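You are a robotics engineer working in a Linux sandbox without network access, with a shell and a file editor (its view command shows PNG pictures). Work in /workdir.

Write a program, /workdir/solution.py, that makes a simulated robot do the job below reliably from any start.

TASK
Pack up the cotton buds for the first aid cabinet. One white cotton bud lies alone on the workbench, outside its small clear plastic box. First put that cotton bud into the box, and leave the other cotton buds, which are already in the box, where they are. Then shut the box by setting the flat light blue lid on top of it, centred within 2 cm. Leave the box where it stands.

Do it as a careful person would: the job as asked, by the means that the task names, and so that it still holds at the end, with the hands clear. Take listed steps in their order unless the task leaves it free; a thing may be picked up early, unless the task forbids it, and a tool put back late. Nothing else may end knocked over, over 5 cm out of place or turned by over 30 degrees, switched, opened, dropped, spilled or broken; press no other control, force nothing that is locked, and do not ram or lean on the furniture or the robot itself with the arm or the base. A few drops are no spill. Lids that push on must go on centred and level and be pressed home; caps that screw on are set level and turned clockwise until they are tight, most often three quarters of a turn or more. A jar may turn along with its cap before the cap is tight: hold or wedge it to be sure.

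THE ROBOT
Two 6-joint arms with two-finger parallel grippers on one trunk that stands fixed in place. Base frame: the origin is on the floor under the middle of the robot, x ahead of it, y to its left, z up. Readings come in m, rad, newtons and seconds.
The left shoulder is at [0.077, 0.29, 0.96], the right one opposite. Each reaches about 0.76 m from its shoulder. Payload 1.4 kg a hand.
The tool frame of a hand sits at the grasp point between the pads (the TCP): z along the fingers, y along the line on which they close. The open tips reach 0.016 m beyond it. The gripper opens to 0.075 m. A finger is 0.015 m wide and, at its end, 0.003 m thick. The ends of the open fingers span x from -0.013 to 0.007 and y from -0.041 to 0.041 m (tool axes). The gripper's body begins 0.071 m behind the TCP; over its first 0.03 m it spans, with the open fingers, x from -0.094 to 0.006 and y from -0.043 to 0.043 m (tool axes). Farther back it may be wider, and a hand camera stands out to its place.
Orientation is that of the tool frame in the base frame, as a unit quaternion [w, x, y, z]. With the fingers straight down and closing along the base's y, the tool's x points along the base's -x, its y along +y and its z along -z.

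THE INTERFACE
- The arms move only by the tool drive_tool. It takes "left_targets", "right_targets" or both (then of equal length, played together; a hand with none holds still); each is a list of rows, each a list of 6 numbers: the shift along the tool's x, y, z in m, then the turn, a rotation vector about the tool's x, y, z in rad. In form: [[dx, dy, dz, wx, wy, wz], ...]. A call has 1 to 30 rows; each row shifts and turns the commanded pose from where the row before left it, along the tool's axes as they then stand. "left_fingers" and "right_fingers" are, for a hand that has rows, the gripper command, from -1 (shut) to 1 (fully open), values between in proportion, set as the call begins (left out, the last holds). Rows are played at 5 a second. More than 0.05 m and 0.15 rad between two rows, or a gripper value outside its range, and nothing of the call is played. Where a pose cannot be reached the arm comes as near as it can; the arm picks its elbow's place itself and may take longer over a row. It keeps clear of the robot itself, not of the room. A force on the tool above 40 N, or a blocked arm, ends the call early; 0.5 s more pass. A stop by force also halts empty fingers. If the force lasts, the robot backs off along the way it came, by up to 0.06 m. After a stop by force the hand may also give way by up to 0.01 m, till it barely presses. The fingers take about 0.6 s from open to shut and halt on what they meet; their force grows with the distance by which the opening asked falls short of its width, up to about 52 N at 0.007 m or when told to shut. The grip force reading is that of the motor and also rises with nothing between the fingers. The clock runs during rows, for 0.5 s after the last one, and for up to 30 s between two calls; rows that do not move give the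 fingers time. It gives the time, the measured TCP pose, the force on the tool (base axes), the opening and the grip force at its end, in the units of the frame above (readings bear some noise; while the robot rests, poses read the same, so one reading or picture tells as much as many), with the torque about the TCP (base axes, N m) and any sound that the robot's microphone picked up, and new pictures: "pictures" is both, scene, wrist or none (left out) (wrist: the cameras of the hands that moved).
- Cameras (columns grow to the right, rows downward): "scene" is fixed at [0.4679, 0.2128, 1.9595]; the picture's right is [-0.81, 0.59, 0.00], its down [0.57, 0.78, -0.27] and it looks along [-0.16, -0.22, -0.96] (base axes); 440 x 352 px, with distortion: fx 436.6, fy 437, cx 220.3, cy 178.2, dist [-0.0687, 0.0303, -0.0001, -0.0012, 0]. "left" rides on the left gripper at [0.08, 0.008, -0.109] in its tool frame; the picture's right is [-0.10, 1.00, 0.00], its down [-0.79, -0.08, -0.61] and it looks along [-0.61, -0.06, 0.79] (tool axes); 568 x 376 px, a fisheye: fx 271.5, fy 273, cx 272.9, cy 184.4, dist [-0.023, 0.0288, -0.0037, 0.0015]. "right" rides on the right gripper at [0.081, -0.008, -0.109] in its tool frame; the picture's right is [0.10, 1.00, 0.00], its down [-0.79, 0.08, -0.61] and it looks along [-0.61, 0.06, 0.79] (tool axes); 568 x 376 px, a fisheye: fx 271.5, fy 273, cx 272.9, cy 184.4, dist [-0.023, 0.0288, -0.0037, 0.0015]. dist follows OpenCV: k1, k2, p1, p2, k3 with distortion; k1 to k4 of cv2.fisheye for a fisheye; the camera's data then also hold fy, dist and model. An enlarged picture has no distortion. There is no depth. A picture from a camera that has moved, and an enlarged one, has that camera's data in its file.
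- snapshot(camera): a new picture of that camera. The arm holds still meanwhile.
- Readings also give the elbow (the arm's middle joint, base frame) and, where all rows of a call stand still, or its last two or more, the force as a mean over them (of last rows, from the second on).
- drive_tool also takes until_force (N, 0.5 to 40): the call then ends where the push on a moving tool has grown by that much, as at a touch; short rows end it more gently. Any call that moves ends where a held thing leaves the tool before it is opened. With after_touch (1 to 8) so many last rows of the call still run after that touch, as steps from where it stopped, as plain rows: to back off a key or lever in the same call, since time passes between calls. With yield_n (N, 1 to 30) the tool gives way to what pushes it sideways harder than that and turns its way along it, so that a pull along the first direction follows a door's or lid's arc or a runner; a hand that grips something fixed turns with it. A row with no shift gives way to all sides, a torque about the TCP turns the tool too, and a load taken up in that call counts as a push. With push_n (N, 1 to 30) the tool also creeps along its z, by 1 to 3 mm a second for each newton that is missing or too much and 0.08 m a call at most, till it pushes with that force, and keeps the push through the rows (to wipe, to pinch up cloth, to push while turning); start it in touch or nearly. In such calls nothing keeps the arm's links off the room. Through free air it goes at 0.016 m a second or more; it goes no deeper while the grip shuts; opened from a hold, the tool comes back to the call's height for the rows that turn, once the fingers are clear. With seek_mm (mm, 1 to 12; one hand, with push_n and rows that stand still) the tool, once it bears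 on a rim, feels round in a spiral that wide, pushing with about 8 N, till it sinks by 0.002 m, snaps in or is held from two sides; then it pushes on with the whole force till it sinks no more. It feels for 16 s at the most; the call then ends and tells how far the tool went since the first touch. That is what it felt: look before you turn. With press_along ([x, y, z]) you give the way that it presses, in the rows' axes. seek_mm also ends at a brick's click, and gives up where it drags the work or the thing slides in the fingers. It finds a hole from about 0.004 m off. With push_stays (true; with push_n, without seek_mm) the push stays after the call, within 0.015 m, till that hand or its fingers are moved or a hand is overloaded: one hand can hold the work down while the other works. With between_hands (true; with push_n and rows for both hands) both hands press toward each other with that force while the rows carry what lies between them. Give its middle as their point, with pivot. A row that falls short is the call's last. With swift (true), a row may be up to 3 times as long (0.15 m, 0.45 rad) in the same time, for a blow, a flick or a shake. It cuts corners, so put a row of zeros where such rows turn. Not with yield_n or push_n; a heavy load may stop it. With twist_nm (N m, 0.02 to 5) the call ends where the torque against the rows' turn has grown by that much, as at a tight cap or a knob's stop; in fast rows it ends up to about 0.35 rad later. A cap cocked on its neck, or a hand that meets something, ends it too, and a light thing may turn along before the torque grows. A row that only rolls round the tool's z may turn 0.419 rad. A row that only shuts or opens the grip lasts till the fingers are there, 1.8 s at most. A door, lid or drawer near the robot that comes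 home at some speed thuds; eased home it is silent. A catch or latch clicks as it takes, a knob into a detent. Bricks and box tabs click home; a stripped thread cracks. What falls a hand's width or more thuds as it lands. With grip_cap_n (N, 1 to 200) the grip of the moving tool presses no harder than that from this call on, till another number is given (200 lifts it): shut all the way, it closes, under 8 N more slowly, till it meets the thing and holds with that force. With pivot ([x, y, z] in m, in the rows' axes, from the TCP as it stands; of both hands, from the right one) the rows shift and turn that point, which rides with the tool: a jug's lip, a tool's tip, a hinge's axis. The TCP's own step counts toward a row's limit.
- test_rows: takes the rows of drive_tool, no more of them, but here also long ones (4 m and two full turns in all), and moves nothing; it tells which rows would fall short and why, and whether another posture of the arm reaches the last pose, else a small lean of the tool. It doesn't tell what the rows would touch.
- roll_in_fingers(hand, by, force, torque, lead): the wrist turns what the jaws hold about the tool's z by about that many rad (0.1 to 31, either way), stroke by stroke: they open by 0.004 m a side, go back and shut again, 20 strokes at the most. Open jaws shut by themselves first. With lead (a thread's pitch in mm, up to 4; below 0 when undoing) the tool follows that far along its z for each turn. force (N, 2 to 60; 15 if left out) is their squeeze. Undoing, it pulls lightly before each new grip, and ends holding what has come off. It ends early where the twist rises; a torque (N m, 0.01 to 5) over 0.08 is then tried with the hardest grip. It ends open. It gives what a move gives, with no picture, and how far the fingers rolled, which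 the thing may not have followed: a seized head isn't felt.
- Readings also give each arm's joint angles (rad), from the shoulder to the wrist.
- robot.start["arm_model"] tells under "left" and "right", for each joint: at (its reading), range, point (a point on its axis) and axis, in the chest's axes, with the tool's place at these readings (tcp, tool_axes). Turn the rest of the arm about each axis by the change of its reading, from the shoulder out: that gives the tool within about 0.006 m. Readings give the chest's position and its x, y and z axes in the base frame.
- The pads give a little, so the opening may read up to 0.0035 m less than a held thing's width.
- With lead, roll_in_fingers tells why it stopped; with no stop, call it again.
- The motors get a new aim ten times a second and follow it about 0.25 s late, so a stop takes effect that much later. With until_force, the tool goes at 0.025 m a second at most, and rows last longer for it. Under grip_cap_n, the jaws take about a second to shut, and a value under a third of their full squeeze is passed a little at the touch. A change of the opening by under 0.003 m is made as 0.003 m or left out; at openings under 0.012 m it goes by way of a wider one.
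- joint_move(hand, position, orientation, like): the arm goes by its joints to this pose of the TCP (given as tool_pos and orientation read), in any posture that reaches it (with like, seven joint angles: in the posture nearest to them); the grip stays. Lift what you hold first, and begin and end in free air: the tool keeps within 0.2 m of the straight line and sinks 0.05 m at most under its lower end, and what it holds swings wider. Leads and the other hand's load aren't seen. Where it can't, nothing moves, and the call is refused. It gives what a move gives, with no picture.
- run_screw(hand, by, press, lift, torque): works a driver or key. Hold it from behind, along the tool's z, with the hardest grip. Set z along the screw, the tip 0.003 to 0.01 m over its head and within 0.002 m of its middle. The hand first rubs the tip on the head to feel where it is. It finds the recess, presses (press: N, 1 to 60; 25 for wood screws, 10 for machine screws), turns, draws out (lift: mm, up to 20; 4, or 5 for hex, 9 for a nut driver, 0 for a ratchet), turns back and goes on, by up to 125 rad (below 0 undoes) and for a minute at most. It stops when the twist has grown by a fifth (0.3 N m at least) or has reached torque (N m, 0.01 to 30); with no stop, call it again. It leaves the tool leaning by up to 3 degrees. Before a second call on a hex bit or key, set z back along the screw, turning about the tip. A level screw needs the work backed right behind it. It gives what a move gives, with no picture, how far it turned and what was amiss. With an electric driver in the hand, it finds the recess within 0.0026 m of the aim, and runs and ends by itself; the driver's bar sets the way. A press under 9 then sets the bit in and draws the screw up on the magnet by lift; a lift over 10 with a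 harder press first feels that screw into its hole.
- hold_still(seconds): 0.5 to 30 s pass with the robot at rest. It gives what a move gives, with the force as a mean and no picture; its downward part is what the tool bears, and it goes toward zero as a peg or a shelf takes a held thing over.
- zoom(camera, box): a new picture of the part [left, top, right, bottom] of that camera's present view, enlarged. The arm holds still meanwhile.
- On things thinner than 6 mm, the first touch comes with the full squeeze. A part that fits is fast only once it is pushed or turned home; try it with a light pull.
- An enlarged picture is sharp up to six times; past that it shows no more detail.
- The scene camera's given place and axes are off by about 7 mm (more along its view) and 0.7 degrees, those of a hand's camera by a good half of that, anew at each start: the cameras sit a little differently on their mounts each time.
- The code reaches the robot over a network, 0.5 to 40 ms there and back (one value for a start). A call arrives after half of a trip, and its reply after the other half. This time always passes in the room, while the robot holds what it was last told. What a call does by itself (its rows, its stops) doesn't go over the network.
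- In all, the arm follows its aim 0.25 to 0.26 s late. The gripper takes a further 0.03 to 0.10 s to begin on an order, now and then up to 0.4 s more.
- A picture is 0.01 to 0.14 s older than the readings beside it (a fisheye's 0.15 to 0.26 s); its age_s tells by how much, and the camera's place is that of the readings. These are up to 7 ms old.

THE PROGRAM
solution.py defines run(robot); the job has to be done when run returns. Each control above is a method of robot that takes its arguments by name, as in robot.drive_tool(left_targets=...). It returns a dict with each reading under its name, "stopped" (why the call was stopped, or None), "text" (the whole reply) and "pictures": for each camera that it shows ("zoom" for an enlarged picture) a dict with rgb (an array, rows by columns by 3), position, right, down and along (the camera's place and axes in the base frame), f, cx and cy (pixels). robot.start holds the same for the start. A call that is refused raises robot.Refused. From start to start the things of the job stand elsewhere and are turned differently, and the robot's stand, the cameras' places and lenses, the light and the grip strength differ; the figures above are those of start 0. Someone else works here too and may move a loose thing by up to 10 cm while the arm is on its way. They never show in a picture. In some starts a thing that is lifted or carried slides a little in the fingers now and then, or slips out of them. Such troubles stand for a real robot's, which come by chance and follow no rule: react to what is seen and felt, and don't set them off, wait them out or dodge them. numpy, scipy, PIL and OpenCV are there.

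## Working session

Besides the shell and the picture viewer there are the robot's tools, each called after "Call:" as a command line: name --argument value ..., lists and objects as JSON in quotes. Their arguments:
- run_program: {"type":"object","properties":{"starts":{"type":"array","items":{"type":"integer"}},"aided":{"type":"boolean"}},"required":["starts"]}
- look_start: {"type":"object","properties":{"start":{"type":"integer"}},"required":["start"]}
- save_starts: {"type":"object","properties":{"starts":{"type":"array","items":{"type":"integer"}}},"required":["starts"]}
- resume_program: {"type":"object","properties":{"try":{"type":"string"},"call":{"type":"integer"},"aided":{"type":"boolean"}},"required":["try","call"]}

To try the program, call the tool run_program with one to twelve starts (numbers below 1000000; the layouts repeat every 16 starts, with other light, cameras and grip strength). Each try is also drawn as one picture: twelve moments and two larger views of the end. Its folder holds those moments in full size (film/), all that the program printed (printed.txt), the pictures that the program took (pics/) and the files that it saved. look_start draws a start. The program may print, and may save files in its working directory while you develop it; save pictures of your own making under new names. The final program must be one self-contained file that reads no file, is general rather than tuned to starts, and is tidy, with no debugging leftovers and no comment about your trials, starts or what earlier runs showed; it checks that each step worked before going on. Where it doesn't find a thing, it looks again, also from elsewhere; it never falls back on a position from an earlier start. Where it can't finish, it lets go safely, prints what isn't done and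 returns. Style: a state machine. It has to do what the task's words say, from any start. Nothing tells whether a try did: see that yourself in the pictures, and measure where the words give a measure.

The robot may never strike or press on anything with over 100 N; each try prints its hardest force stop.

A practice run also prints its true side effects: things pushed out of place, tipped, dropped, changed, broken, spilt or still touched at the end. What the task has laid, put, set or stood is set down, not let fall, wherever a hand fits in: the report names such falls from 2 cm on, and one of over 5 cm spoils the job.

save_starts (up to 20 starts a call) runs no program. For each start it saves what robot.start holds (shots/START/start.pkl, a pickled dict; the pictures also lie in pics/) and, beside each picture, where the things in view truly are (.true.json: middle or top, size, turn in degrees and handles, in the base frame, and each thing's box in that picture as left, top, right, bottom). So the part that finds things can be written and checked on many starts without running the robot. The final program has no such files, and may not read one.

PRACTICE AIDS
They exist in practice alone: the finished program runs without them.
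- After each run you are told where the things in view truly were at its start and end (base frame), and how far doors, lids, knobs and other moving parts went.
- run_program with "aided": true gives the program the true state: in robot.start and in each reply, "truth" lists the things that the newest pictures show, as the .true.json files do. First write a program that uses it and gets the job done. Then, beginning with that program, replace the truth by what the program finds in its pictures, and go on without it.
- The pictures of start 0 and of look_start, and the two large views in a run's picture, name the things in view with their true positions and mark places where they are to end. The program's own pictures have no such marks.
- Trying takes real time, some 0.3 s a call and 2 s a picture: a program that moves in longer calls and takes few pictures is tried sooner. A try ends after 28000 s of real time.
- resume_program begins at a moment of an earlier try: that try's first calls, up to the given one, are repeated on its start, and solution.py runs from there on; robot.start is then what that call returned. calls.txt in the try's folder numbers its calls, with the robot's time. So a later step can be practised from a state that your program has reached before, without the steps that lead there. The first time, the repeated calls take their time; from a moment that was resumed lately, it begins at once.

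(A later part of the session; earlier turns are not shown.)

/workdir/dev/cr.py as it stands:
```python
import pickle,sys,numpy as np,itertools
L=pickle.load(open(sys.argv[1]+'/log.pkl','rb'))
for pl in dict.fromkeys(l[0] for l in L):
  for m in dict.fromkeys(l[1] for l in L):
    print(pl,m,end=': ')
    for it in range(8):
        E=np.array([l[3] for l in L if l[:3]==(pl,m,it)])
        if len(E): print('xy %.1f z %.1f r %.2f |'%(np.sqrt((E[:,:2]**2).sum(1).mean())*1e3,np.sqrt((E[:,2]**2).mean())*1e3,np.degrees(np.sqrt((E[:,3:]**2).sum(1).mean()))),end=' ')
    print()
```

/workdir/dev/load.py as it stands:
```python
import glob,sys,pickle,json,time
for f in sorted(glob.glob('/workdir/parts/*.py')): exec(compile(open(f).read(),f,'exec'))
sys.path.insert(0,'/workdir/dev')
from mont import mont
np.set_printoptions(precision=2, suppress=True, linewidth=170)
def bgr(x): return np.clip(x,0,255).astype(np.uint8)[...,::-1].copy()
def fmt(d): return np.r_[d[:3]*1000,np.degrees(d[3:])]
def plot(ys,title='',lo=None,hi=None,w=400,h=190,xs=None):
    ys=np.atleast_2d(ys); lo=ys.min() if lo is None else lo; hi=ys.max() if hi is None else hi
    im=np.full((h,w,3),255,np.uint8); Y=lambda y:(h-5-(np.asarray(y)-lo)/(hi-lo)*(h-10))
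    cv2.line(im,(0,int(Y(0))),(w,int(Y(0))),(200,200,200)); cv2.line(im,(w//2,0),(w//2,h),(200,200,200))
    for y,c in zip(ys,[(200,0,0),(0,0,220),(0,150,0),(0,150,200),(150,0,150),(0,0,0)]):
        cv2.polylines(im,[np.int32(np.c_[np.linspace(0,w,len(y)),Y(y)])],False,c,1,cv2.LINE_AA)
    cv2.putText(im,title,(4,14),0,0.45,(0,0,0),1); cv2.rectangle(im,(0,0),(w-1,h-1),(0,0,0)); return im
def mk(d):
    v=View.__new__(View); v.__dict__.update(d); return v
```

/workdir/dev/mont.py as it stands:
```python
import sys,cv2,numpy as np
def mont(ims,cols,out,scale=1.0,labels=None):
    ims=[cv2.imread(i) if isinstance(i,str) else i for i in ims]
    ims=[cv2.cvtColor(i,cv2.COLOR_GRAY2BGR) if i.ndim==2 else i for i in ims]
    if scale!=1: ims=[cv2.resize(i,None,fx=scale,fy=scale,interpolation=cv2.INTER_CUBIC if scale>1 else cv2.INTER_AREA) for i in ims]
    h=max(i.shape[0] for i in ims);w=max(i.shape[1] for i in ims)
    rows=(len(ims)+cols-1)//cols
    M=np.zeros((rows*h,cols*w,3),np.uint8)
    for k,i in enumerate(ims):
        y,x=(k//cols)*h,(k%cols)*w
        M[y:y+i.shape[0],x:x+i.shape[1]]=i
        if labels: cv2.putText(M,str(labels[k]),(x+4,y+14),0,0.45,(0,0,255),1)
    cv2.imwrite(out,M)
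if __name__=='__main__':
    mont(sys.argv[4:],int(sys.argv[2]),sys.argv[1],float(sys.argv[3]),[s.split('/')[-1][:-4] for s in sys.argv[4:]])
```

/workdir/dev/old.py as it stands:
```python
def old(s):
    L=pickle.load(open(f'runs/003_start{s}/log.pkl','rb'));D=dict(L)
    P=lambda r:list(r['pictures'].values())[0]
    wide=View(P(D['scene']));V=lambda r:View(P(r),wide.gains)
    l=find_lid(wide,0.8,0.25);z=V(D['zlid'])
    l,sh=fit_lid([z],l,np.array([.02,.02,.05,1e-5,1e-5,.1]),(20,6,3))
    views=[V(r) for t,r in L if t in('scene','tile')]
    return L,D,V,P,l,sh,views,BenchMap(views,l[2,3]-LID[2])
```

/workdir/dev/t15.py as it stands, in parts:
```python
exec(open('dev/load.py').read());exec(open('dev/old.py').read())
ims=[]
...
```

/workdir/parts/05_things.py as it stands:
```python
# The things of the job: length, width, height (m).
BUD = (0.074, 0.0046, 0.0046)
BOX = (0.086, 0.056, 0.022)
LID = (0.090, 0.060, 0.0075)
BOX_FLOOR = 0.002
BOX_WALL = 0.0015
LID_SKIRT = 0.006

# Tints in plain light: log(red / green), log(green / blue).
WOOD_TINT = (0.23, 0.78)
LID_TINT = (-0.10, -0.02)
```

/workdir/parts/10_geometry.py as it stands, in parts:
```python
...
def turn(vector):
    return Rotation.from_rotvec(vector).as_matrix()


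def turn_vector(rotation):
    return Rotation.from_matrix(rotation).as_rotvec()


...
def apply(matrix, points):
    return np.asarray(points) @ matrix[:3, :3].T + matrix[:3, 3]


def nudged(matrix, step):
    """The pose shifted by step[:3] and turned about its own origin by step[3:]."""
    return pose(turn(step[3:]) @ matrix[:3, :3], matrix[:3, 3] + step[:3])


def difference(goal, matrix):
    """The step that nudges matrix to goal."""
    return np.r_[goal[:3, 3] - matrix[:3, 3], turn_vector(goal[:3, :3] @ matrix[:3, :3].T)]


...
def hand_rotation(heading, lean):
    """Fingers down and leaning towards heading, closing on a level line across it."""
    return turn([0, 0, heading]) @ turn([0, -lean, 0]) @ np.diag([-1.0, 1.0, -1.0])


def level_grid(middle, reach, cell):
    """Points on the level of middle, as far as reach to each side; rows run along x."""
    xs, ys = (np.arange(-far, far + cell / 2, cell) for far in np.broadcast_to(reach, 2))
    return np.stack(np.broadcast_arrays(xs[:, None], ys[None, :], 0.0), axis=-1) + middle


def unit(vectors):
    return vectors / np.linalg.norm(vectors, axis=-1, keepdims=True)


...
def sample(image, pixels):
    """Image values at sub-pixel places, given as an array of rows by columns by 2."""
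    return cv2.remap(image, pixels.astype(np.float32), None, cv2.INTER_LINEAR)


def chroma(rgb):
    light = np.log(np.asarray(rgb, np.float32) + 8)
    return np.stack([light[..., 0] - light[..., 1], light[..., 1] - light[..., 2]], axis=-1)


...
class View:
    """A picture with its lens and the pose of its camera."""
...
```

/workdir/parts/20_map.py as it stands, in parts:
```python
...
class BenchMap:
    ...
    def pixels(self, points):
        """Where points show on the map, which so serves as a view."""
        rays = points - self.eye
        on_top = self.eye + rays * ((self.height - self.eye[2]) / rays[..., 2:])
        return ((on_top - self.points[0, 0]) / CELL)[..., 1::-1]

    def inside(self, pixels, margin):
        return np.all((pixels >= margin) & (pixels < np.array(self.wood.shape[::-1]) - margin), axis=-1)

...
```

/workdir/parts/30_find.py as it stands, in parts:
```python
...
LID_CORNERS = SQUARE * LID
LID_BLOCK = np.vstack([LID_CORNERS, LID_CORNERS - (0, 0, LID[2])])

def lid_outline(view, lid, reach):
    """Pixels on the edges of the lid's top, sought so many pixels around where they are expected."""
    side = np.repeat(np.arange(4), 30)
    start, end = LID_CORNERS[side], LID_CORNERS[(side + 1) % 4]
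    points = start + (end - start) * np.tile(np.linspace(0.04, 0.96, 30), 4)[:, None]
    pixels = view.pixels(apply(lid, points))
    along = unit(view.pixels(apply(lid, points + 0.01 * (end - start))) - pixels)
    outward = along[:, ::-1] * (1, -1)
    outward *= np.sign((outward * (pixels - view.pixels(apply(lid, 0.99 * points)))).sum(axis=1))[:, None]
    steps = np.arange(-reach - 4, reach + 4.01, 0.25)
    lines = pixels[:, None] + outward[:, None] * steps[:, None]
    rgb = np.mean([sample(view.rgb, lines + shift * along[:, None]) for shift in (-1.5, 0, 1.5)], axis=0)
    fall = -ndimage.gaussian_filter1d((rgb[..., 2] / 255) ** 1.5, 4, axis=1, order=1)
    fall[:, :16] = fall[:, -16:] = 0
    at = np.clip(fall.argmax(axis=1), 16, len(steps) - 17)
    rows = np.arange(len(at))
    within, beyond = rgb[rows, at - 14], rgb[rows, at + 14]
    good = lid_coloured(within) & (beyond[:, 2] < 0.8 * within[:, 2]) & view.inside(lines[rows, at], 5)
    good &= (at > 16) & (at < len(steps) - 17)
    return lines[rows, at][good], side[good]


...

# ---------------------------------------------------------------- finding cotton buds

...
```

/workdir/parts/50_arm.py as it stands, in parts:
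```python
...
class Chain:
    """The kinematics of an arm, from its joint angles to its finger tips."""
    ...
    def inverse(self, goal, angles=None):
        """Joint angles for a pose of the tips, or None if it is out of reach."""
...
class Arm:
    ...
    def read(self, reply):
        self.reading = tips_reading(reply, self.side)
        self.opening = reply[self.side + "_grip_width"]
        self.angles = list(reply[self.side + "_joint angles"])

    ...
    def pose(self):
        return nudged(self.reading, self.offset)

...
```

Call:
run_program --starts '[0,5]' --aided true

```text
start 0: the program ran to its end; ended at 283 s after 197 calls; force stops 0; side effects: none; picture: runs/012_start0/film.png
truly, at the start (base frame, m): cotton bud middle [0.42, 0.1, 0.782], turned -60.0 degrees; cotton bud box middle [0.43, -0.12, 0.791], turned -90.0 degrees; cotton bud box lid middle [0.469, -0.006, 0.784], turned 0.0 degrees; wax applicator middle [0.49, 0.17, 0.807], turned -90.0 degrees; cotton bud middle [0.409, -0.12, 0.784], turned -90.0 degrees; cotton bud middle [0.415, -0.122, 0.784], turned -90.0 degrees; cotton bud middle [0.421, -0.118, 0.784], turned -90.0 degrees; cotton bud middle [0.433, -0.121, 0.784], turned -90.0 degrees; cotton bud middle [0.439, -0.118, 0.784], turned -90.0 degrees; cotton bud middle [0.445, -0.122, 0.784], turned -90.0 degrees; cotton bud middle [0.451, -0.119, 0.784], turned -90.0 degrees; wax tin middle [0.52, 0.3, 0.797], turned -90.0 degrees; bandage roll middle [0.53, -0.06, 0.805]; bandage roll middle [0.54, -0.135, 0.805]; box of gauze pads middle [0.65, 0.11, 0.832], turned -96.0 degrees; box of gauze pads middle [0.67, 0.22, 0.832], turned -82.0 degrees
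truly, at the end (base frame, m): cotton bud middle [0.42, 0.1, 0.782], turned -60.0 degrees; cotton bud box middle [0.43, -0.12, 0.791], turned -90.0 degrees; cotton bud box lid middle [0.469, -0.006, 0.784], turned 0.0 degrees; cotton bud middle [0.409, -0.12, 0.784], turned -90.0 degrees; cotton bud middle [0.415, -0.122, 0.784], turned -90.0 degrees; cotton bud middle [0.421, -0.118, 0.784], turned -90.0 degrees; cotton bud middle [0.433, -0.121, 0.784], turned -90.0 degrees; cotton bud middle [0.439, -0.118, 0.784], turned -90.0 degrees; cotton bud middle [0.445, -0.122, 0.784], turned -90.0 degrees; cotton bud middle [0.451, -0.119, 0.784], turned -90.0 degrees; bandage roll middle [0.53, -0.06, 0.805]; bandage roll middle [0.54, -0.135, 0.805]; wax applicator middle [0.49, 0.17, 0.807], turned -90.0 degrees; lid middle [0.65, -0.08, 0.87], turned -90.0 degrees; pill bottle middle [0.65, -0.08, 0.828], turned -90.0 degrees; antiseptic tube middle [0.67, 0.01, 0.836], turned -90.0 degrees

start 5: the program ran to its end; ended at 282 s after 197 calls; force stops 0; side effects: none; picture: runs/012_start5/film.png
truly, at the start (base frame, m): cotton bud middle [0.42, 0.15, 0.782], turned -60.0 degrees; cotton bud box middle [0.43, -0.07, 0.791], turned -90.0 degrees; cotton bud box lid middle [0.455, 0.05, 0.784], turned 0.0 degrees; cotton bud middle [0.409, -0.07, 0.784], turned -90.0 degrees; cotton bud middle [0.415, -0.071, 0.784], turned -90.0 degrees; cotton bud middle [0.421, -0.068, 0.784], turned -90.0 degrees; cotton bud middle [0.433, -0.07, 0.784], turned -90.0 degrees; cotton bud middle [0.439, -0.068, 0.784], turned -90.0 degrees; cotton bud middle [0.445, -0.072, 0.784], turned -90.0 degrees; cotton bud middle [0.451, -0.069, 0.784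], turned -90.0 degrees; spare shelf middle [0.43, 0.68, 0.789], turned -89.0 degrees; bandage roll middle [0.54, -0.085, 0.805]; bandage roll middle [0.53, -0.01, 0.805]; wax tin middle [0.52, 0.35, 0.797], turned -90.0 degrees; wax applicator middle [0.49, 0.22, 0.807], turned -90.0 degrees; lid middle [0.65, -0.03, 0.87], turned -90.0 degrees
truly, at the end (base frame, m): cotton bud middle [0.42, 0.15, 0.782], turned -60.0 degrees; cotton bud box middle [0.43, -0.07, 0.791], turned -90.0 degrees; cotton bud box lid middle [0.455, 0.05, 0.784], turned 0.0 degrees; cotton bud middle [0.409, -0.07, 0.784], turned -90.0 degrees; cotton bud middle [0.415, -0.071, 0.784], turned -90.0 degrees; cotton bud middle [0.421, -0.068, 0.784], turned -90.0 degrees; cotton bud middle [0.433, -0.07, 0.784], turned -90.0 degrees; cotton bud middle [0.439, -0.068, 0.784], turned -90.0 degrees; cotton bud middle [0.445, -0.072, 0.784], turned -90.0 degrees; cotton bud middle [0.451, -0.069, 0.784], turned -90.0 degrees; bandage roll middle [0.54, -0.085, 0.805]; bandage roll middle [0.53, -0.01, 0.805]; lid middle [0.65, -0.03, 0.87], turned -90.0 degrees; pill bottle middle [0.65, -0.03, 0.828], turned -90.0 degrees; wax applicator middle [0.49, 0.22, 0.807], turned -90.0 degrees; antiseptic tube middle [0.67, 0.06, 0.836], turned -90.0 degrees
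```

```bash
cd /workdir; for d in runs/012_*; do python dev/cr.py $d; done; cat > /tmp/v.py <<'E'
exec(open('dev/load.py').read())
np.set_printoptions(precision=1,suppress=True,linewidth=220,formatter={'float':lambda x:'%5.1f'%x})
st=pickle.load(open('runs/009_start0/log.pkl','rb'))[0][2];c=Chain(st,'left')
for d in glob.glob('runs/012*'):
  L=pickle.load(open(d+'/log.pkl','rb'))
  for place in dict.fromkeys(l[0] for l in L):
    R=[(q-q0,c.inverse(cmd,q)-q,q) for pl,m,it,e,x,cmd,q,q0 in L if m=='D' and pl==place]
    M,P,Q=map(np.array,zip(*R))
    print(d,place,'q3',Q[0,2])
    for s in(-1,1): print('  ',s,np.array([P[s*M[:,j]>0.003,j].mean() for j in range(6)])*1e3,'sd',np.array([P[s*M[:,j]>0.003,j].std() for j in range(6)])*1e3)
E
python /tmp/v.py
```

```text
(0.425, -0.127, 0.85) A: xy 1.2 z 3.2 r 0.39 | xy 1.1 z 1.6 r 0.22 | xy 1.3 z 1.6 r 0.33 | 
(0.425, -0.127, 0.85) C: xy 1.7 z 4.5 r 0.54 | xy 1.5 z 2.8 r 0.43 | xy 1.0 z 2.4 r 0.29 | 
(0.425, -0.127, 0.85) D: xy 2.1 z 4.0 r 0.55 | xy 1.3 z 2.0 r 0.35 | xy 1.0 z 1.5 r 0.24 | 
(0.425, -0.127, 0.85) E: xy 1.7 z 4.0 r 0.47 | xy 1.2 z 3.7 r 0.37 | xy 1.4 z 2.8 r 0.37 | 
(0.38, -0.07, 0.85) A: xy 1.0 z 1.2 r 0.26 | xy 1.3 z 0.9 r 0.36 | xy 0.8 z 1.2 r 0.27 | 
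(0.38, -0.07, 0.85) C: xy 1.6 z 1.5 r 0.32 | xy 1.7 z 1.3 r 0.31 | xy 1.1 z 1.1 r 0.29 | 
(0.38, -0.07, 0.85) D: xy 1.9 z 1.4 r 0.49 | xy 1.6 z 1.6 r 0.47 | xy 1.3 z 1.5 r 0.41 | 
(0.38, -0.07, 0.85) E: xy 1.3 z 2.8 r 0.41 | xy 1.1 z 2.4 r 0.36 | xy 1.0 z 2.3 r 0.29 | 
(0.425, -0.127, 0.85) A: xy 1.1 z 3.0 r 0.34 | xy 0.7 z 1.6 r 0.20 | xy 1.0 z 1.6 r 0.28 | 
(0.425, -0.127, 0.85) C: xy 1.1 z 4.0 r 0.46 | xy 1.3 z 2.9 r 0.43 | xy 1.5 z 2.8 r 0.44 | 
(0.425, -0.127, 0.85) D: xy 1.4 z 1.8 r 0.42 | xy 1.0 z 1.8 r 0.26 | xy 1.2 z 1.4 r 0.32 | 
(0.425, -0.127, 0.85) E: xy 1.0 z 3.9 r 0.47 | xy 1.4 z 2.9 r 0.41 | xy 0.9 z 2.7 r 0.31 | 
(0.38, -0.07, 0.85) A: xy 1.1 z 0.9 r 0.26 | xy 1.0 z 1.0 r 0.25 | xy 1.1 z 0.6 r 0.19 | 
(0.38, -0.07, 0.85) C: xy 1.4 z 1.5 r 0.30 | xy 1.2 z 1.2 r 0.23 | xy 1.3 z 1.3 r 0.24 | 
(0.38, -0.07, 0.85) D: xy 1.1 z 1.9 r 0.41 | xy 1.4 z 1.3 r 0.30 | xy 1.3 z 1.0 r 0.26 | 
(0.38, -0.07, 0.85) E: xy 1.4 z 3.1 r 0.41 | xy 0.9 z 2.3 r 0.25 | xy 1.2 z 1.9 r 0.31 | 
runs/012_start0 (0.425, -0.127, 0.85) q3 0.993
   -1 [ -6.0 -15.3 -10.9   0.8  -6.3  -6.1] sd [  0.6   4.6   5.5   5.8   3.2   1.3]
   1 [  2.1  19.6  -6.6   6.2   2.8   3.1] sd [  1.3   1.6   6.4   6.2   1.5   2.2]
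runs/012_start0 (0.38, -0.07, 0.85) q3 1.546
   -1 [ -4.3 -15.6 -10.0  -4.8  -5.6  -4.9] sd [  1.0   4.0   5.5   7.8   3.2   2.4]
   1 [  2.1  14.7   4.2   6.6   2.5   0.7] sd [  0.7   3.8   7.5   6.2   2.8   4.0]
runs/012_start5 (0.425, -0.127, 0.85) q3 0.974
   -1 [ -4.1 -11.5  -2.7  -1.9  -7.2  -4.5] sd [  1.7   4.2   7.5   5.1   2.5   1.7]
   1 [  2.5  13.3   2.3   1.7   5.0   3.1] sd [  1.9   3.7   4.9   6.2   2.4   1.4]
runs/012_start5 (0.38, -0.07, 0.85) q3 1.553
   -1 [ -4.7 -14.8  -9.5  -2.3 -10.0  -5.8] sd [  0.7   4.0   4.9   5.0   1.7   2.1]
   1 [  3.8  12.8   3.8   6.3   7.8   4.8] sd [  0.6   2.1   5.2   5.4   2.1   3.6]
```

```bash
cd /workdir; cat > dev/views.py <<'E'
def views(run):
    """(call index, View placed, arm pose) of each look"""
    L=pickle.load(open(run+'/log.pkl','rb'));out=[];n=-1
    for name,k,d in L:
        if name!='note': n+=1
        if name=='snapshot' and k['camera']!='scene': last=(n,d['pictures'][k['camera']])
        if name=='note' and k['tag']=='view':
            v=View(last[1],d[1]);v.pose=d[0];out.append((last[0],v,d[2]))
    return L,out
E
cat > /tmp/v.py <<'E'
exec(open('dev/load.py').read());exec(open('dev/views.py').read())
L,V=views('runs/009_start0')
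sel=[v for v in V if v[0] in (35,45,77,85,94,121)]
mont([bgr(v[1].rgb*1.3) for v in sel],3,'/tmp/m.png',1,[v[0] for v in sel])
E
python /tmp/v.py
```

```text
(no output)
```

View /tmp/m.png

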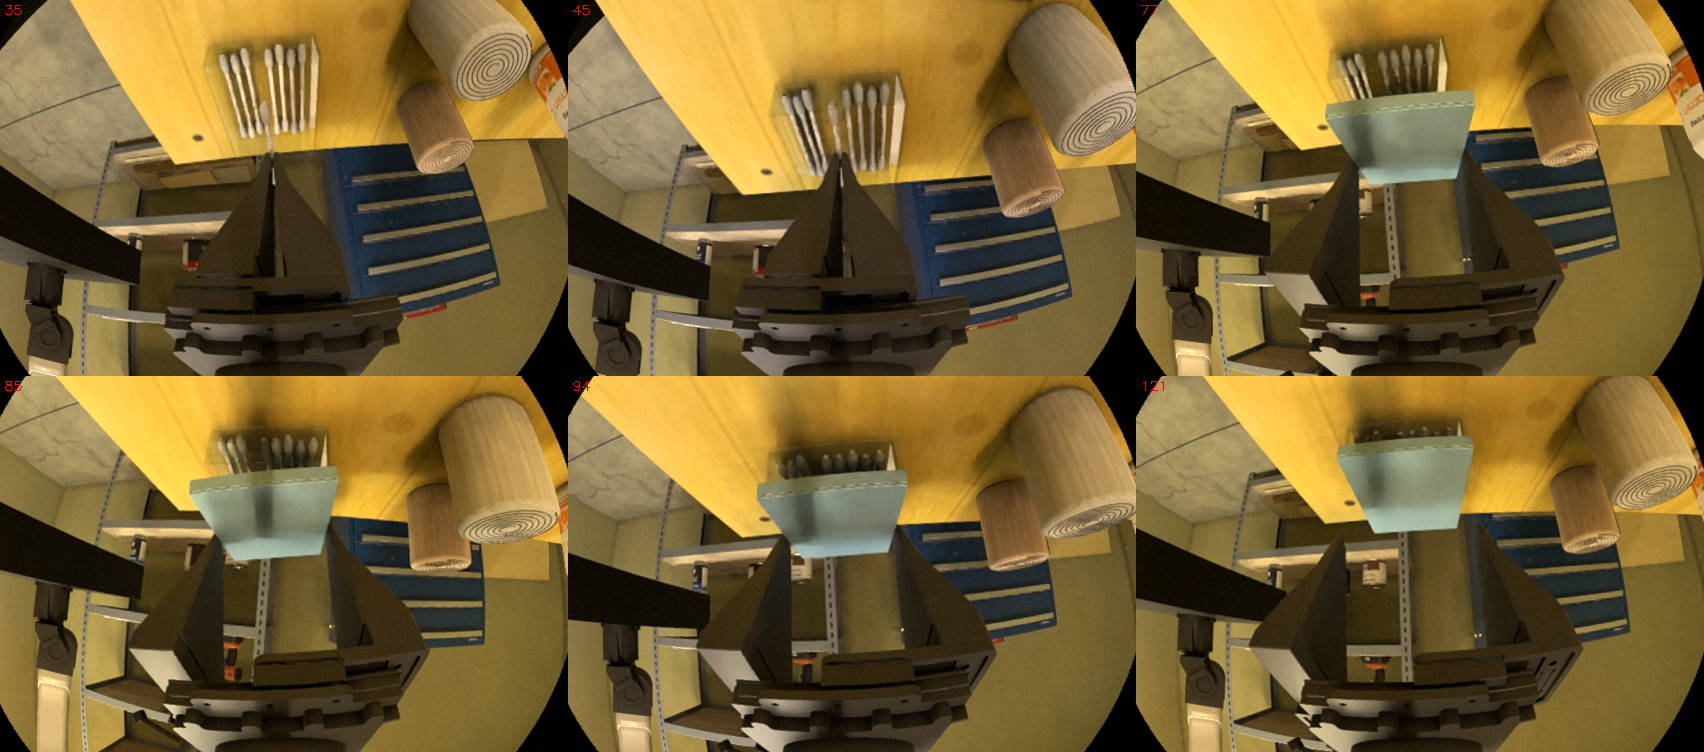

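```bash
cd /workdir; cat > /tmp/v.py <<'E'
exec(open('dev/load.py').read());exec(open('dev/views.py').read())
L,V=views('runs/009_start0')
calls=[l for l in L if l[0]!='note']
ims=[bgr(calls[i][2]['pictures']['zoom']['rgb']) for i in (15,60)]
for n,v,p in V:
    if n in(35,38,45):
        g=level_grid((0.4145,-0.1275,0.7709+0.0043),(0.04,0.06),0.00025)
        ims.append(bgr(1.3*sample(v.rgb,v.pixels(g))))
mont(ims,3,'/tmp/m.png',1.3)
for i in range(33,47):
    t=calls[i][2].get('truth')
    if t:
        t=t if isinstance(t,list) else t['things']
        print(i,[(x['name'][-3:],x.get('middle')) for x in t if 'bud' in x['name']])
E
python /tmp/v.py
```

```text
33 [('bud', None), ('box', None), ('lid', None), ('bud', None), ('bud', None), ('bud', None), ('bud', None), ('bud', None), ('bud', None), ('bud', None)]
34 [('bud', None), ('box', None), ('lid', None), ('bud', None), ('bud', None), ('bud', None), ('bud', None), ('bud', None), ('bud', None), ('bud', None)]
35 [('bud', None), ('box', None), ('lid', None), ('bud', None), ('bud', None), ('bud', None), ('bud', None), ('bud', None), ('bud', None), ('bud', None)]
36 [('bud', None), ('box', None), ('lid', None), ('bud', None), ('bud', None), ('bud', None), ('bud', None), ('bud', None), ('bud', None), ('bud', None)]
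37 [('bud', None), ('box', None), ('lid', None), ('bud', None), ('bud', None), ('bud', None), ('bud', None), ('bud', None), ('bud', None), ('bud', None)]
38 [('bud', None), ('box', None), ('lid', None), ('bud', None), ('bud', None), ('bud', None), ('bud', None), ('bud', None), ('bud', None), ('bud', None)]
39 [('bud', None), ('box', None), ('lid', None), ('bud', None), ('bud', None), ('bud', None), ('bud', None), ('bud', None), ('bud', None), ('bud', None)]
40 [('bud', None), ('box', None), ('lid', None), ('bud', None), ('bud', None), ('bud', None), ('bud', None), ('bud', None), ('bud', None), ('bud', None)]
41 [('bud', None), ('box', None), ('lid', None), ('bud', None), ('bud', None), ('bud', None), ('bud', None), ('bud', None), ('bud', None), ('bud', None)]
42 [('bud', None), ('box', None), ('lid', None), ('bud', None), ('bud', None), ('bud', None), ('bud', None), ('bud', None), ('bud', None), ('bud', None)]
43 [('bud', None), ('box', None), ('lid', None), ('bud', None), ('bud', None), ('bud', None), ('bud', None), ('bud', None), ('bud', None), ('bud', None)]
44 [('bud', None), ('box', None), ('lid', None), ('bud', None), ('bud', None), ('bud', None), ('bud', None), ('bud', None), ('bud', None), ('bud', None)]
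45 [('bud', None), ('box', None), ('lid', None), ('bud', None), ('bud', None), ('bud', None), ('bud', None), ('bud', None), ('bud', None), ('bud', None)]
46 [('bud', None), ('box', None), ('lid', None), ('bud', None), ('bud', None), ('bud', None), ('bud', None), ('bud', None), ('bud', None), ('bud', None)]
```

View /tmp/m.png

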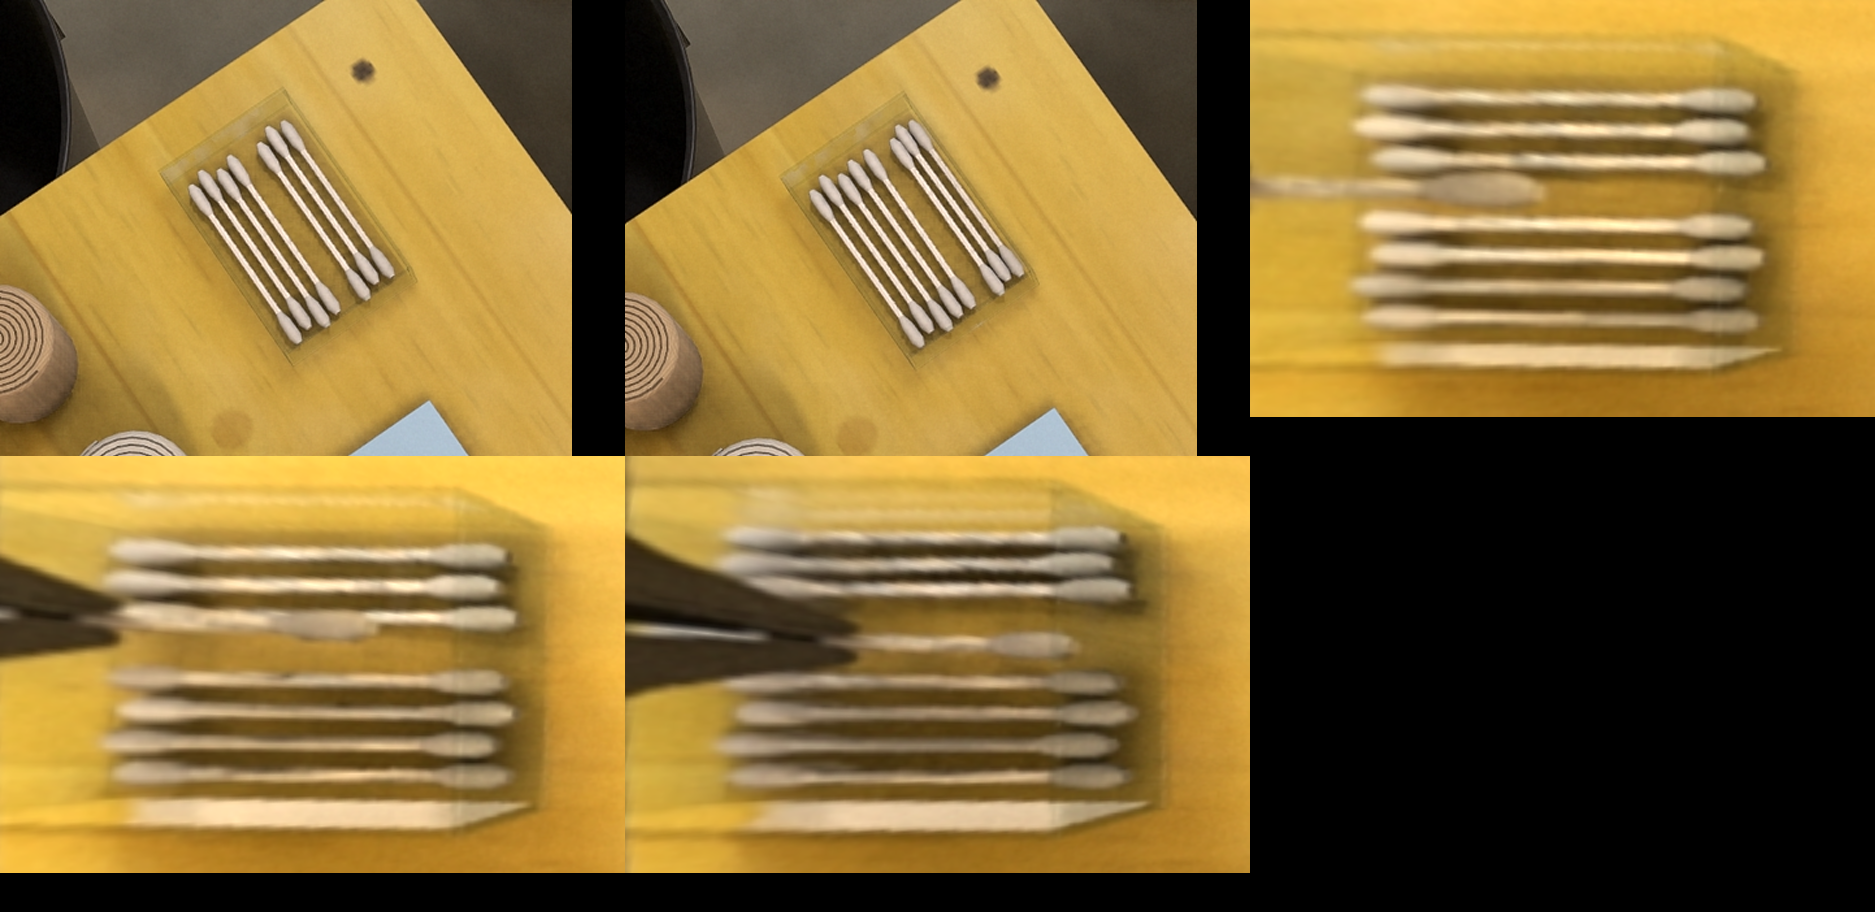

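```bash
cd /workdir; cat > /tmp/v.py <<'E'
exec(open('dev/load.py').read());exec(open('dev/views.py').read())
L,V=views('runs/009_start0')
calls=[l for l in L if l[0]!='note']
for i in (28,32,35,38,45,51):
    t=calls[i][2].get('truth')
    t=t if isinstance(t,list) else t['things']
    if i==28: print(t[0])
    print(i,[(x['name'][-3:],[v for k,v in x.items() if 'middle' in k or 'turn' in k]) for x in t if 'bud' in x['name']])
E
python /tmp/v.py
```

```text
{'name': 'cotton bud', 'centre': [0.42, 0.1, 0.782], 'size': [0.074, 0.004, 0.005], 'yaw': -60.0, 'tilt': 0, 'foot_top_z': [0.78, 0.785]}
28 [('bud', []), ('box', []), ('lid', []), ('bud', []), ('bud', []), ('bud', []), ('bud', []), ('bud', []), ('bud', []), ('bud', [])]
32 [('bud', []), ('box', []), ('lid', []), ('bud', []), ('bud', []), ('bud', []), ('bud', []), ('bud', []), ('bud', []), ('bud', [])]
35 [('bud', []), ('box', []), ('lid', []), ('bud', []), ('bud', []), ('bud', []), ('bud', []), ('bud', []), ('bud', []), ('bud', [])]
38 [('bud', []), ('box', []), ('lid', []), ('bud', []), ('bud', []), ('bud', []), ('bud', []), ('bud', []), ('bud', []), ('bud', [])]
45 [('bud', []), ('box', []), ('lid', []), ('bud', []), ('bud', []), ('bud', []), ('bud', []), ('bud', []), ('bud', []), ('bud', [])]
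51 [('bud', []), ('box', []), ('lid', []), ('bud', []), ('bud', [])]
```

```bash
cd /workdir; cat > /tmp/v.py <<'E'
exec(open('dev/load.py').read());exec(open('dev/views.py').read())
L,V=views('runs/009_start0')
calls=[l for l in L if l[0]!='note']
for i in (28,32,35,38,45,60,77,85,88,91,94,117):
    t=calls[i][2].get('truth')
    t=t if isinstance(t,list) else t['things']
    print(i,[(x['name'][-3:],x['centre'],x.get('yaw'),x.get('tilt'),x['foot_top_z']) for x in t if 'bud' in x['name'] and (i<61 and (x is t[0] or 'box'==x['name'][-3:]) or i>60 and 'box' in x['name'])])
E
python /tmp/v.py
```

```text
28 [('bud', [0.42, 0.1, 0.782], -60.0, 0, [0.78, 0.785]), ('box', [0.43, -0.12, 0.791], -90.0, 0, [0.78, 0.802])]
32 [('bud', [0.419, 0.1, 0.819], -60.0, 0, [0.816, 0.821]), ('box', [0.43, -0.12, 0.791], -90.0, 0, [0.78, 0.802])]
35 [('bud', [0.429, -0.122, 0.823], -90.0, 1, [0.821, 0.826]), ('box', [0.43, -0.12, 0.791], -90.0, 0, [0.78, 0.802])]
38 [('bud', [0.425, -0.124, 0.807], -91.0, 0, [0.804, 0.809]), ('box', [0.43, -0.12, 0.791], -90.0, 0, [0.78, 0.802])]
45 [('bud', [0.427, -0.122, 0.793], -90.0, 0, [0.791, 0.795]), ('box', [0.43, -0.122, 0.791], -89.0, 0, [0.78, 0.802])]
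60 [('bud', [0.427, -0.122, 0.784], -90.0, 0, [0.782, 0.787]), ('box', [0.43, -0.122, 0.791], -89.0, 0, [0.78, 0.802])]
77 [('box', [0.43, -0.122, 0.791], -89.0, 0, [0.78, 0.802]), ('lid', [0.435, -0.122, 0.822], -88.0, 2, [0.817, 0.828])]
85 [('box', [0.43, -0.122, 0.791], -89.0, 0, [0.78, 0.802]), ('lid', [0.431, -0.118, 0.817], -89.0, 9, [0.805, 0.828])]
88 [('box', [0.431, -0.122, 0.792], -90.0, 3, [0.78, 0.805]), ('lid', [0.432, -0.119, 0.81], -89.0, 7, [0.802, 0.819])]
91 [('box', [0.428, -0.123, 0.791], -89.0, 0, [0.78, 0.802]), ('lid', [0.429, -0.12, 0.81], -89.0, 9, [0.799, 0.822])]
94 [('box', [0.428, -0.122, 0.791], -90.0, 0, [0.78, 0.802]), ('lid', [0.428, -0.122, 0.804], -90.0, 1, [0.799, 0.809])]
117 [('box', [0.421, -0.119, 0.791], -90.0, 0, [0.78, 0.802]), ('lid', [0.421, -0.119, 0.802], -90.0, 1, [0.798, 0.806])]
```

```bash
cd /workdir; cat > /tmp/v.py <<'E'
exec(open('dev/load.py').read());exec(open('dev/views.py').read())
L,V=views('runs/009_start0')
lids={77:[418.8,-128.86,816.99,1.18,-2.24,-88.69],94:[411.99,-128.78,798.54,-1.19,-0.88,-89.98],85:[416.21,-124.91,811.29,-9.97,2.37,-89.52],74:[454.05,-13.48,810.5,0.3,-0.04,-0.58]}
ims=[]
for n,v,p in V:
    if n in lids:
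        x=np.array(lids[n]);lid=pose(turn(np.radians(x[3:])),x[:3]/1e3)
        px,side=lid_outline(v,lid,4);k=5
        im=cv2.resize(bgr(v.rgb*1.3)[70:200,170:360],None,fx=k,fy=k,interpolation=cv2.INTER_CUBIC)
        for q,s in zip(px,side): cv2.circle(im,tuple(np.int32((q-(170,70)+.5)*k)),2,[(0,0,255),(255,0,0),(0,200,0),(255,0,255)][s],-1)
        for q in v.pixels(apply(lid,LID_BLOCK)): cv2.drawMarker(im,tuple(np.int32((q-(170,70)+.5)*k)),(255,255,255),0,10)
        ims.append(im)
mont(ims,2,'/tmp/m.png',0.85)
E
python /tmp/v.py
```

```text
(no output)
```

View /tmp/m.png

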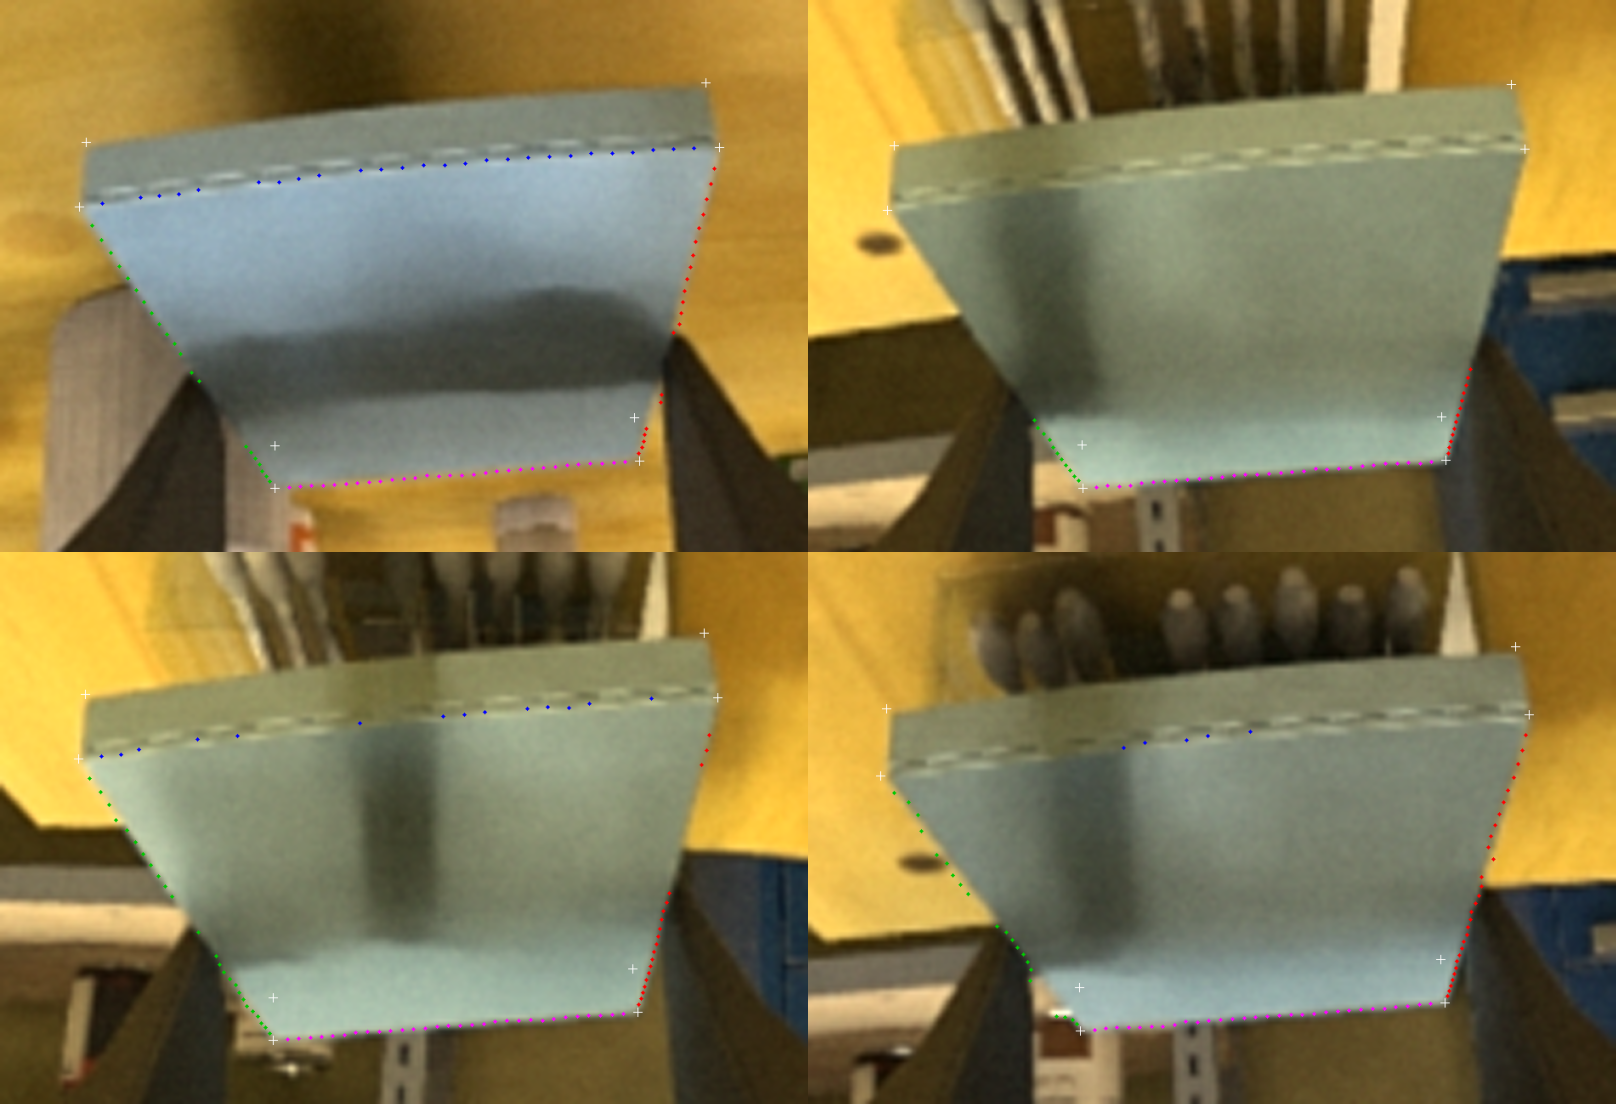

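```bash
cd /workdir; python - <<'E'
import re
s=open('parts/30_find.py').read()
a=s.index('def lid_outline');b=s.index('# ---------------------------------------------------------------- finding cotton buds')
new='''def lid_edges(view, lid):
    """The four edges that bound the lid in a view: those of its top, or of its skirt where that shows broadly."""
    eye = apply(np.linalg.inv(lid), view.pose[:3, 3])
    edges = np.stack([LID_CORNERS, np.roll(LID_CORNERS, -1, axis=0)], axis=1)
    middles = edges.mean(axis=1)
    edges[((eye - middles) * unit(middles)).sum(axis=1) > 0.4 * eye[2], :, 2] = -LID[2]
    return edges


def lid_outline(view, lid, edges, reach):
    """Pixels on these edges, sought so many pixels around where they are expected, and the edge of each."""
    side = np.repeat(np.arange(4), 30)
    start, end = edges[side, 0], edges[side, 1]
    points = start + (end - start) * np.tile(np.linspace(0.04, 0.96, 30), 4)[:, None]
    pixels = view.pixels(apply(lid, points))
    along = unit(view.pixels(apply(lid, points + 0.01 * (end - start))) - pixels)
    outward = along[:, ::-1] * (1, -1)
    outward *= np.sign((outward * (pixels - view.pixels(apply(lid, points * (0.99, 0.99, 1))))).sum(axis=1))[:, None]
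    steps = np.arange(-reach - 3.5, reach + 3.51, 0.25)
    lines = pixels[:, None] + outward[:, None] * steps[:, None]
    rgb = np.mean([sample(view.rgb, lines + shift * along[:, None]) for shift in (-1.5, 0, 1.5)], axis=0).clip(0)
    within, beyond = rgb[:, :-28], rgb[:, 28:]
    red, yellow = np.moveaxis(chroma(within), -1, 0)
    gate = (red > -0.35) & (red < 0.05) & (yellow < 0.6) & (within[..., 1] > 35)
    gate &= np.linalg.norm(np.log((within + 8) / (beyond + 8)), axis=-1) > 0.35
    slope = np.linalg.norm(ndimage.gaussian_filter1d((rgb / 255) ** 1.5, 4, axis=1, order=1), axis=-1)
    peak = (slope == ndimage.maximum_filter1d(slope, 7, axis=1))[:, 14:-14]
    strength = slope[:, 14:-14] * gate * peak
    found = lines[np.arange(len(lines)), strength.argmax(axis=1) + 14]
    good = (strength.max(axis=1) > 0) & view.inside(found, 5)
    return found[good], side[good]


def fit_lid(view, lid, spread, reaches):
    """Fits the lid's pose to its edges, within the given spread (shift, turn) of the guess.

    Returns the pose and the share of each side that agrees with it."""
    guess, step, edges = lid, np.zeros(6), lid_edges(view, lid)

    def misses(step):
        ends = apply(nudged(guess, step * spread), edges) - view.pose[:3, 3]
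        return (rays * unit(np.cross(ends[:, 0], ends[:, 1]))[side]).sum(axis=1) * view.focal[0]

    def costs(step):
        miss = misses(step) * 8 / reach
        return np.r_[np.sign(miss) * np.sqrt(np.log1p(miss ** 2)), step]

    for reach in reaches:
        pixels, side = lid_outline(view, lid, edges, reach)
        if len(side) < 10:
            return guess, np.zeros(4)
        rays = view.rays(pixels)
        step = optimize.least_squares(costs, step).x
        lid = nudged(guess, step * spread)
    return lid, np.bincount(side[np.abs(misses(step)) < 1.0], minlength=4) / 30


'''
open('dev/old_lidfit.py','w').write(s[a:b].replace('lid_outline','lid_outline0').replace('fit_lid','fit_lid0'))
open('parts/30_find.py','w').write(s[:a]+new+s[b:])
for f in ('parts/45_survey.py','parts/70_job.py','dev/old.py'):
    t=open(f).read();t=re.sub(r'fit_lid\(\[(\w+)\]',r'fit_lid(\1',t);open(f,'w').write(t)
t=open('parts/05_things.py').read().replace('0.0075)','0.0072)');open('parts/05_things.py','w').write(t)
E
cat > /tmp/v.py <<'E'
exec(open('dev/load.py').read());exec(open('dev/views.py').read());exec(open('dev/old_lidfit.py').read());exec(open('dev/old.py').read())
import re
L,V=views('runs/009_start0')
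lids={}
for l in open('runs/009_start0/out.txt'):
    m=re.match(r'\[(\d+) .*   lid \[(.*?)\]',l)
    if m: lids[int(m[1])]=np.array(m[2].split(),float)
rng=np.random.default_rng(0);ims=[]
for n,v,p in V:
    if n in lids:
        x=lids[n];lid=pose(turn(np.radians(x[3:])),x[:3]/1e3)
        f,sh=fit_lid(v,lid,(.005,)*3+(.05,)*3,(16,6,3))
        es=[np.abs(fmt(difference(fit_lid(v,nudged(lid,np.r_[rng.normal(0,.002,3),rng.normal(0,.03,3)]),(.005,)*3+(.05,)*3,(16,6,3))[0],f))).max() for _ in range(6)]
        h=np.linalg.inv(p)@f
        print(n,fmt(difference(f,lid)),sh,'held',fmt(np.r_[h[:3,3],turn_vector(hand_rotation(0,np.radians(35))@h[:3,:3])]),'conv %.2f'%max(es))
for s in (12,8,7,4,13,27):
    L,D,Vv,P,l,sh,vs,bm=old(s);z=Vv(D['zlid'])
    l0,sh0=fit_lid0([z],l,np.array([.02,.02,.05,1e-5,1e-5,.1]),(20,6,3))
    print(s,fmt(difference(l,l0)),sh,sh0)
E
python /tmp/v.py
```

```text
63 [ 4.34 -0.03 -0.39 -0.19  3.17 -0.27] [1. 1. 1. 1.] held [19.44 -0.37 84.21 -0.32  1.88 -0.33] conv 0.27
66 [ 6.38  0.05 -0.7   0.42  2.82  0.58] [1.  1.  0.5 1. ] held [ 7.88  4.92 25.15  0.58  2.93  0.69] conv 0.09
71 [ 8.45 -0.06 -0.42  0.44  2.86  0.87] [0.93 1.   0.3  1.  ] held [-7.11 -0.32  2.25  0.46  2.91  0.66] conv 8.62
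74 [ 0.32 -0.08 -0.13 -0.04  0.11 -0.1 ] [0.87 1.   0.73 1.  ] held [-0.45 -0.35 -2.99  0.13  0.08 -0.19] conv 0.03
77 [ 0.09  0.32  0.05 -0.07 -0.01 -0.15] [1.   0.93 0.93 0.9 ] held [-0.38 -0.36 -3.03  0.08  0.04 -0.23] conv 0.06
81 [ 0.1   0.16  0.11  0.08 -0.01 -0.2 ] [1.   0.93 0.93 1.  ] held [-0.34 -0.38 -3.11 -0.08  0.04 -0.29] conv 0.04
85 [ 0.06 -0.02  0.08  0.08  0.01 -0.12] [1.   0.9  0.87 0.97] held [-0.28 -0.4  -3.22 -0.07  0.08 -0.28] conv 0.03
88 [ 0.1  -0.01  0.08  0.05 -0.01 -0.11] [1.   0.93 0.87 0.97] held [-0.5  -0.39 -3.27  0.12  3.44 -0.19] conv 0.04
91 [ 0.02 -0.02  0.06  0.06 -0.09 -0.07] [1.   0.83 0.93 1.  ] held [-0.49 -0.42 -3.26  0.14  3.25 -0.19] conv 0.03
94 [ 0.23 -0.84 -0.2   0.01  0.01 -0.17] [1.   0.97 0.83 1.  ] held [-0.52 -0.33 -3.16  0.03  2.27 -0.27] conv 0.04
97 [-0.    0.86  0.03 -0.3  -0.02 -0.06] [0.97 0.93 0.83 1.  ] held [-0.55 -0.36 -3.13 -0.01  2.24 -0.26] conv 0.05
104 [ 0.13  0.24  0.16  0.14 -0.06 -0.25] [1.   0.9  0.87 1.  ] held [-0.45 -0.38 -3.26  0.12  2.31 -0.22] conv 0.03
108 [ 0.2   0.    0.15  0.15  0.03 -0.37] [1.   0.8  0.87 1.  ] held [-0.46 -0.36 -3.26  0.12  2.33 -0.23] conv 0.03
111 [ 0.05 -0.13  0.04  0.03 -0.09 -0.09] [1.   0.93 0.97 1.  ] held [-0.5  -0.38 -3.17  0.12  2.28 -0.21] conv 0.03
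114 [ 0.04 -0.18  0.01  0.   -0.02 -0.06] [1.   0.97 0.93 1.  ] held [-0.52 -0.38 -3.18  0.11  2.38 -0.21] conv 0.02
117 [ 0.03  0.37  0.15  0.04 -0.03 -0.09] [1.   0.97 0.9  0.87] held [-0.52 -0.36 -3.19  0.05  2.39 -0.24] conv 0.04
121 [ 0.04  0.29  0.17  0.04 -0.02 -0.05] [1.   0.97 1.   1.  ] held [ 9.6   2.52 14.27  1.25  1.13 -0.25] conv 0.03
12 [ 0.09  0.09 -0.36  0.    0.    0.02] [1. 1. 1. 1.] [1. 1. 1. 1.]
8 [0. 0. 0. 0. 0. 0.] [1. 1. 1. 1.] [1. 1. 1. 1.]
7 [-0.06  0.05 -0.38  0.   -0.   -0.01] [1.   1.   0.93 0.47] [1.   1.   0.93 0.47]
4 [ 17.45  -2.2  -32.34   0.    -0.    -0.01] [1. 1. 0. 1.] [1. 1. 1. 1.]
13 [ 0.03  0.01  0.19  0.   -0.   -0.01] [1. 1. 1. 1.] [1. 1. 1. 1.]
27 [-0.01  0.01  0.1   0.   -0.    0.02] [1. 1. 1. 1.] [1. 1. 1. 1.]
```

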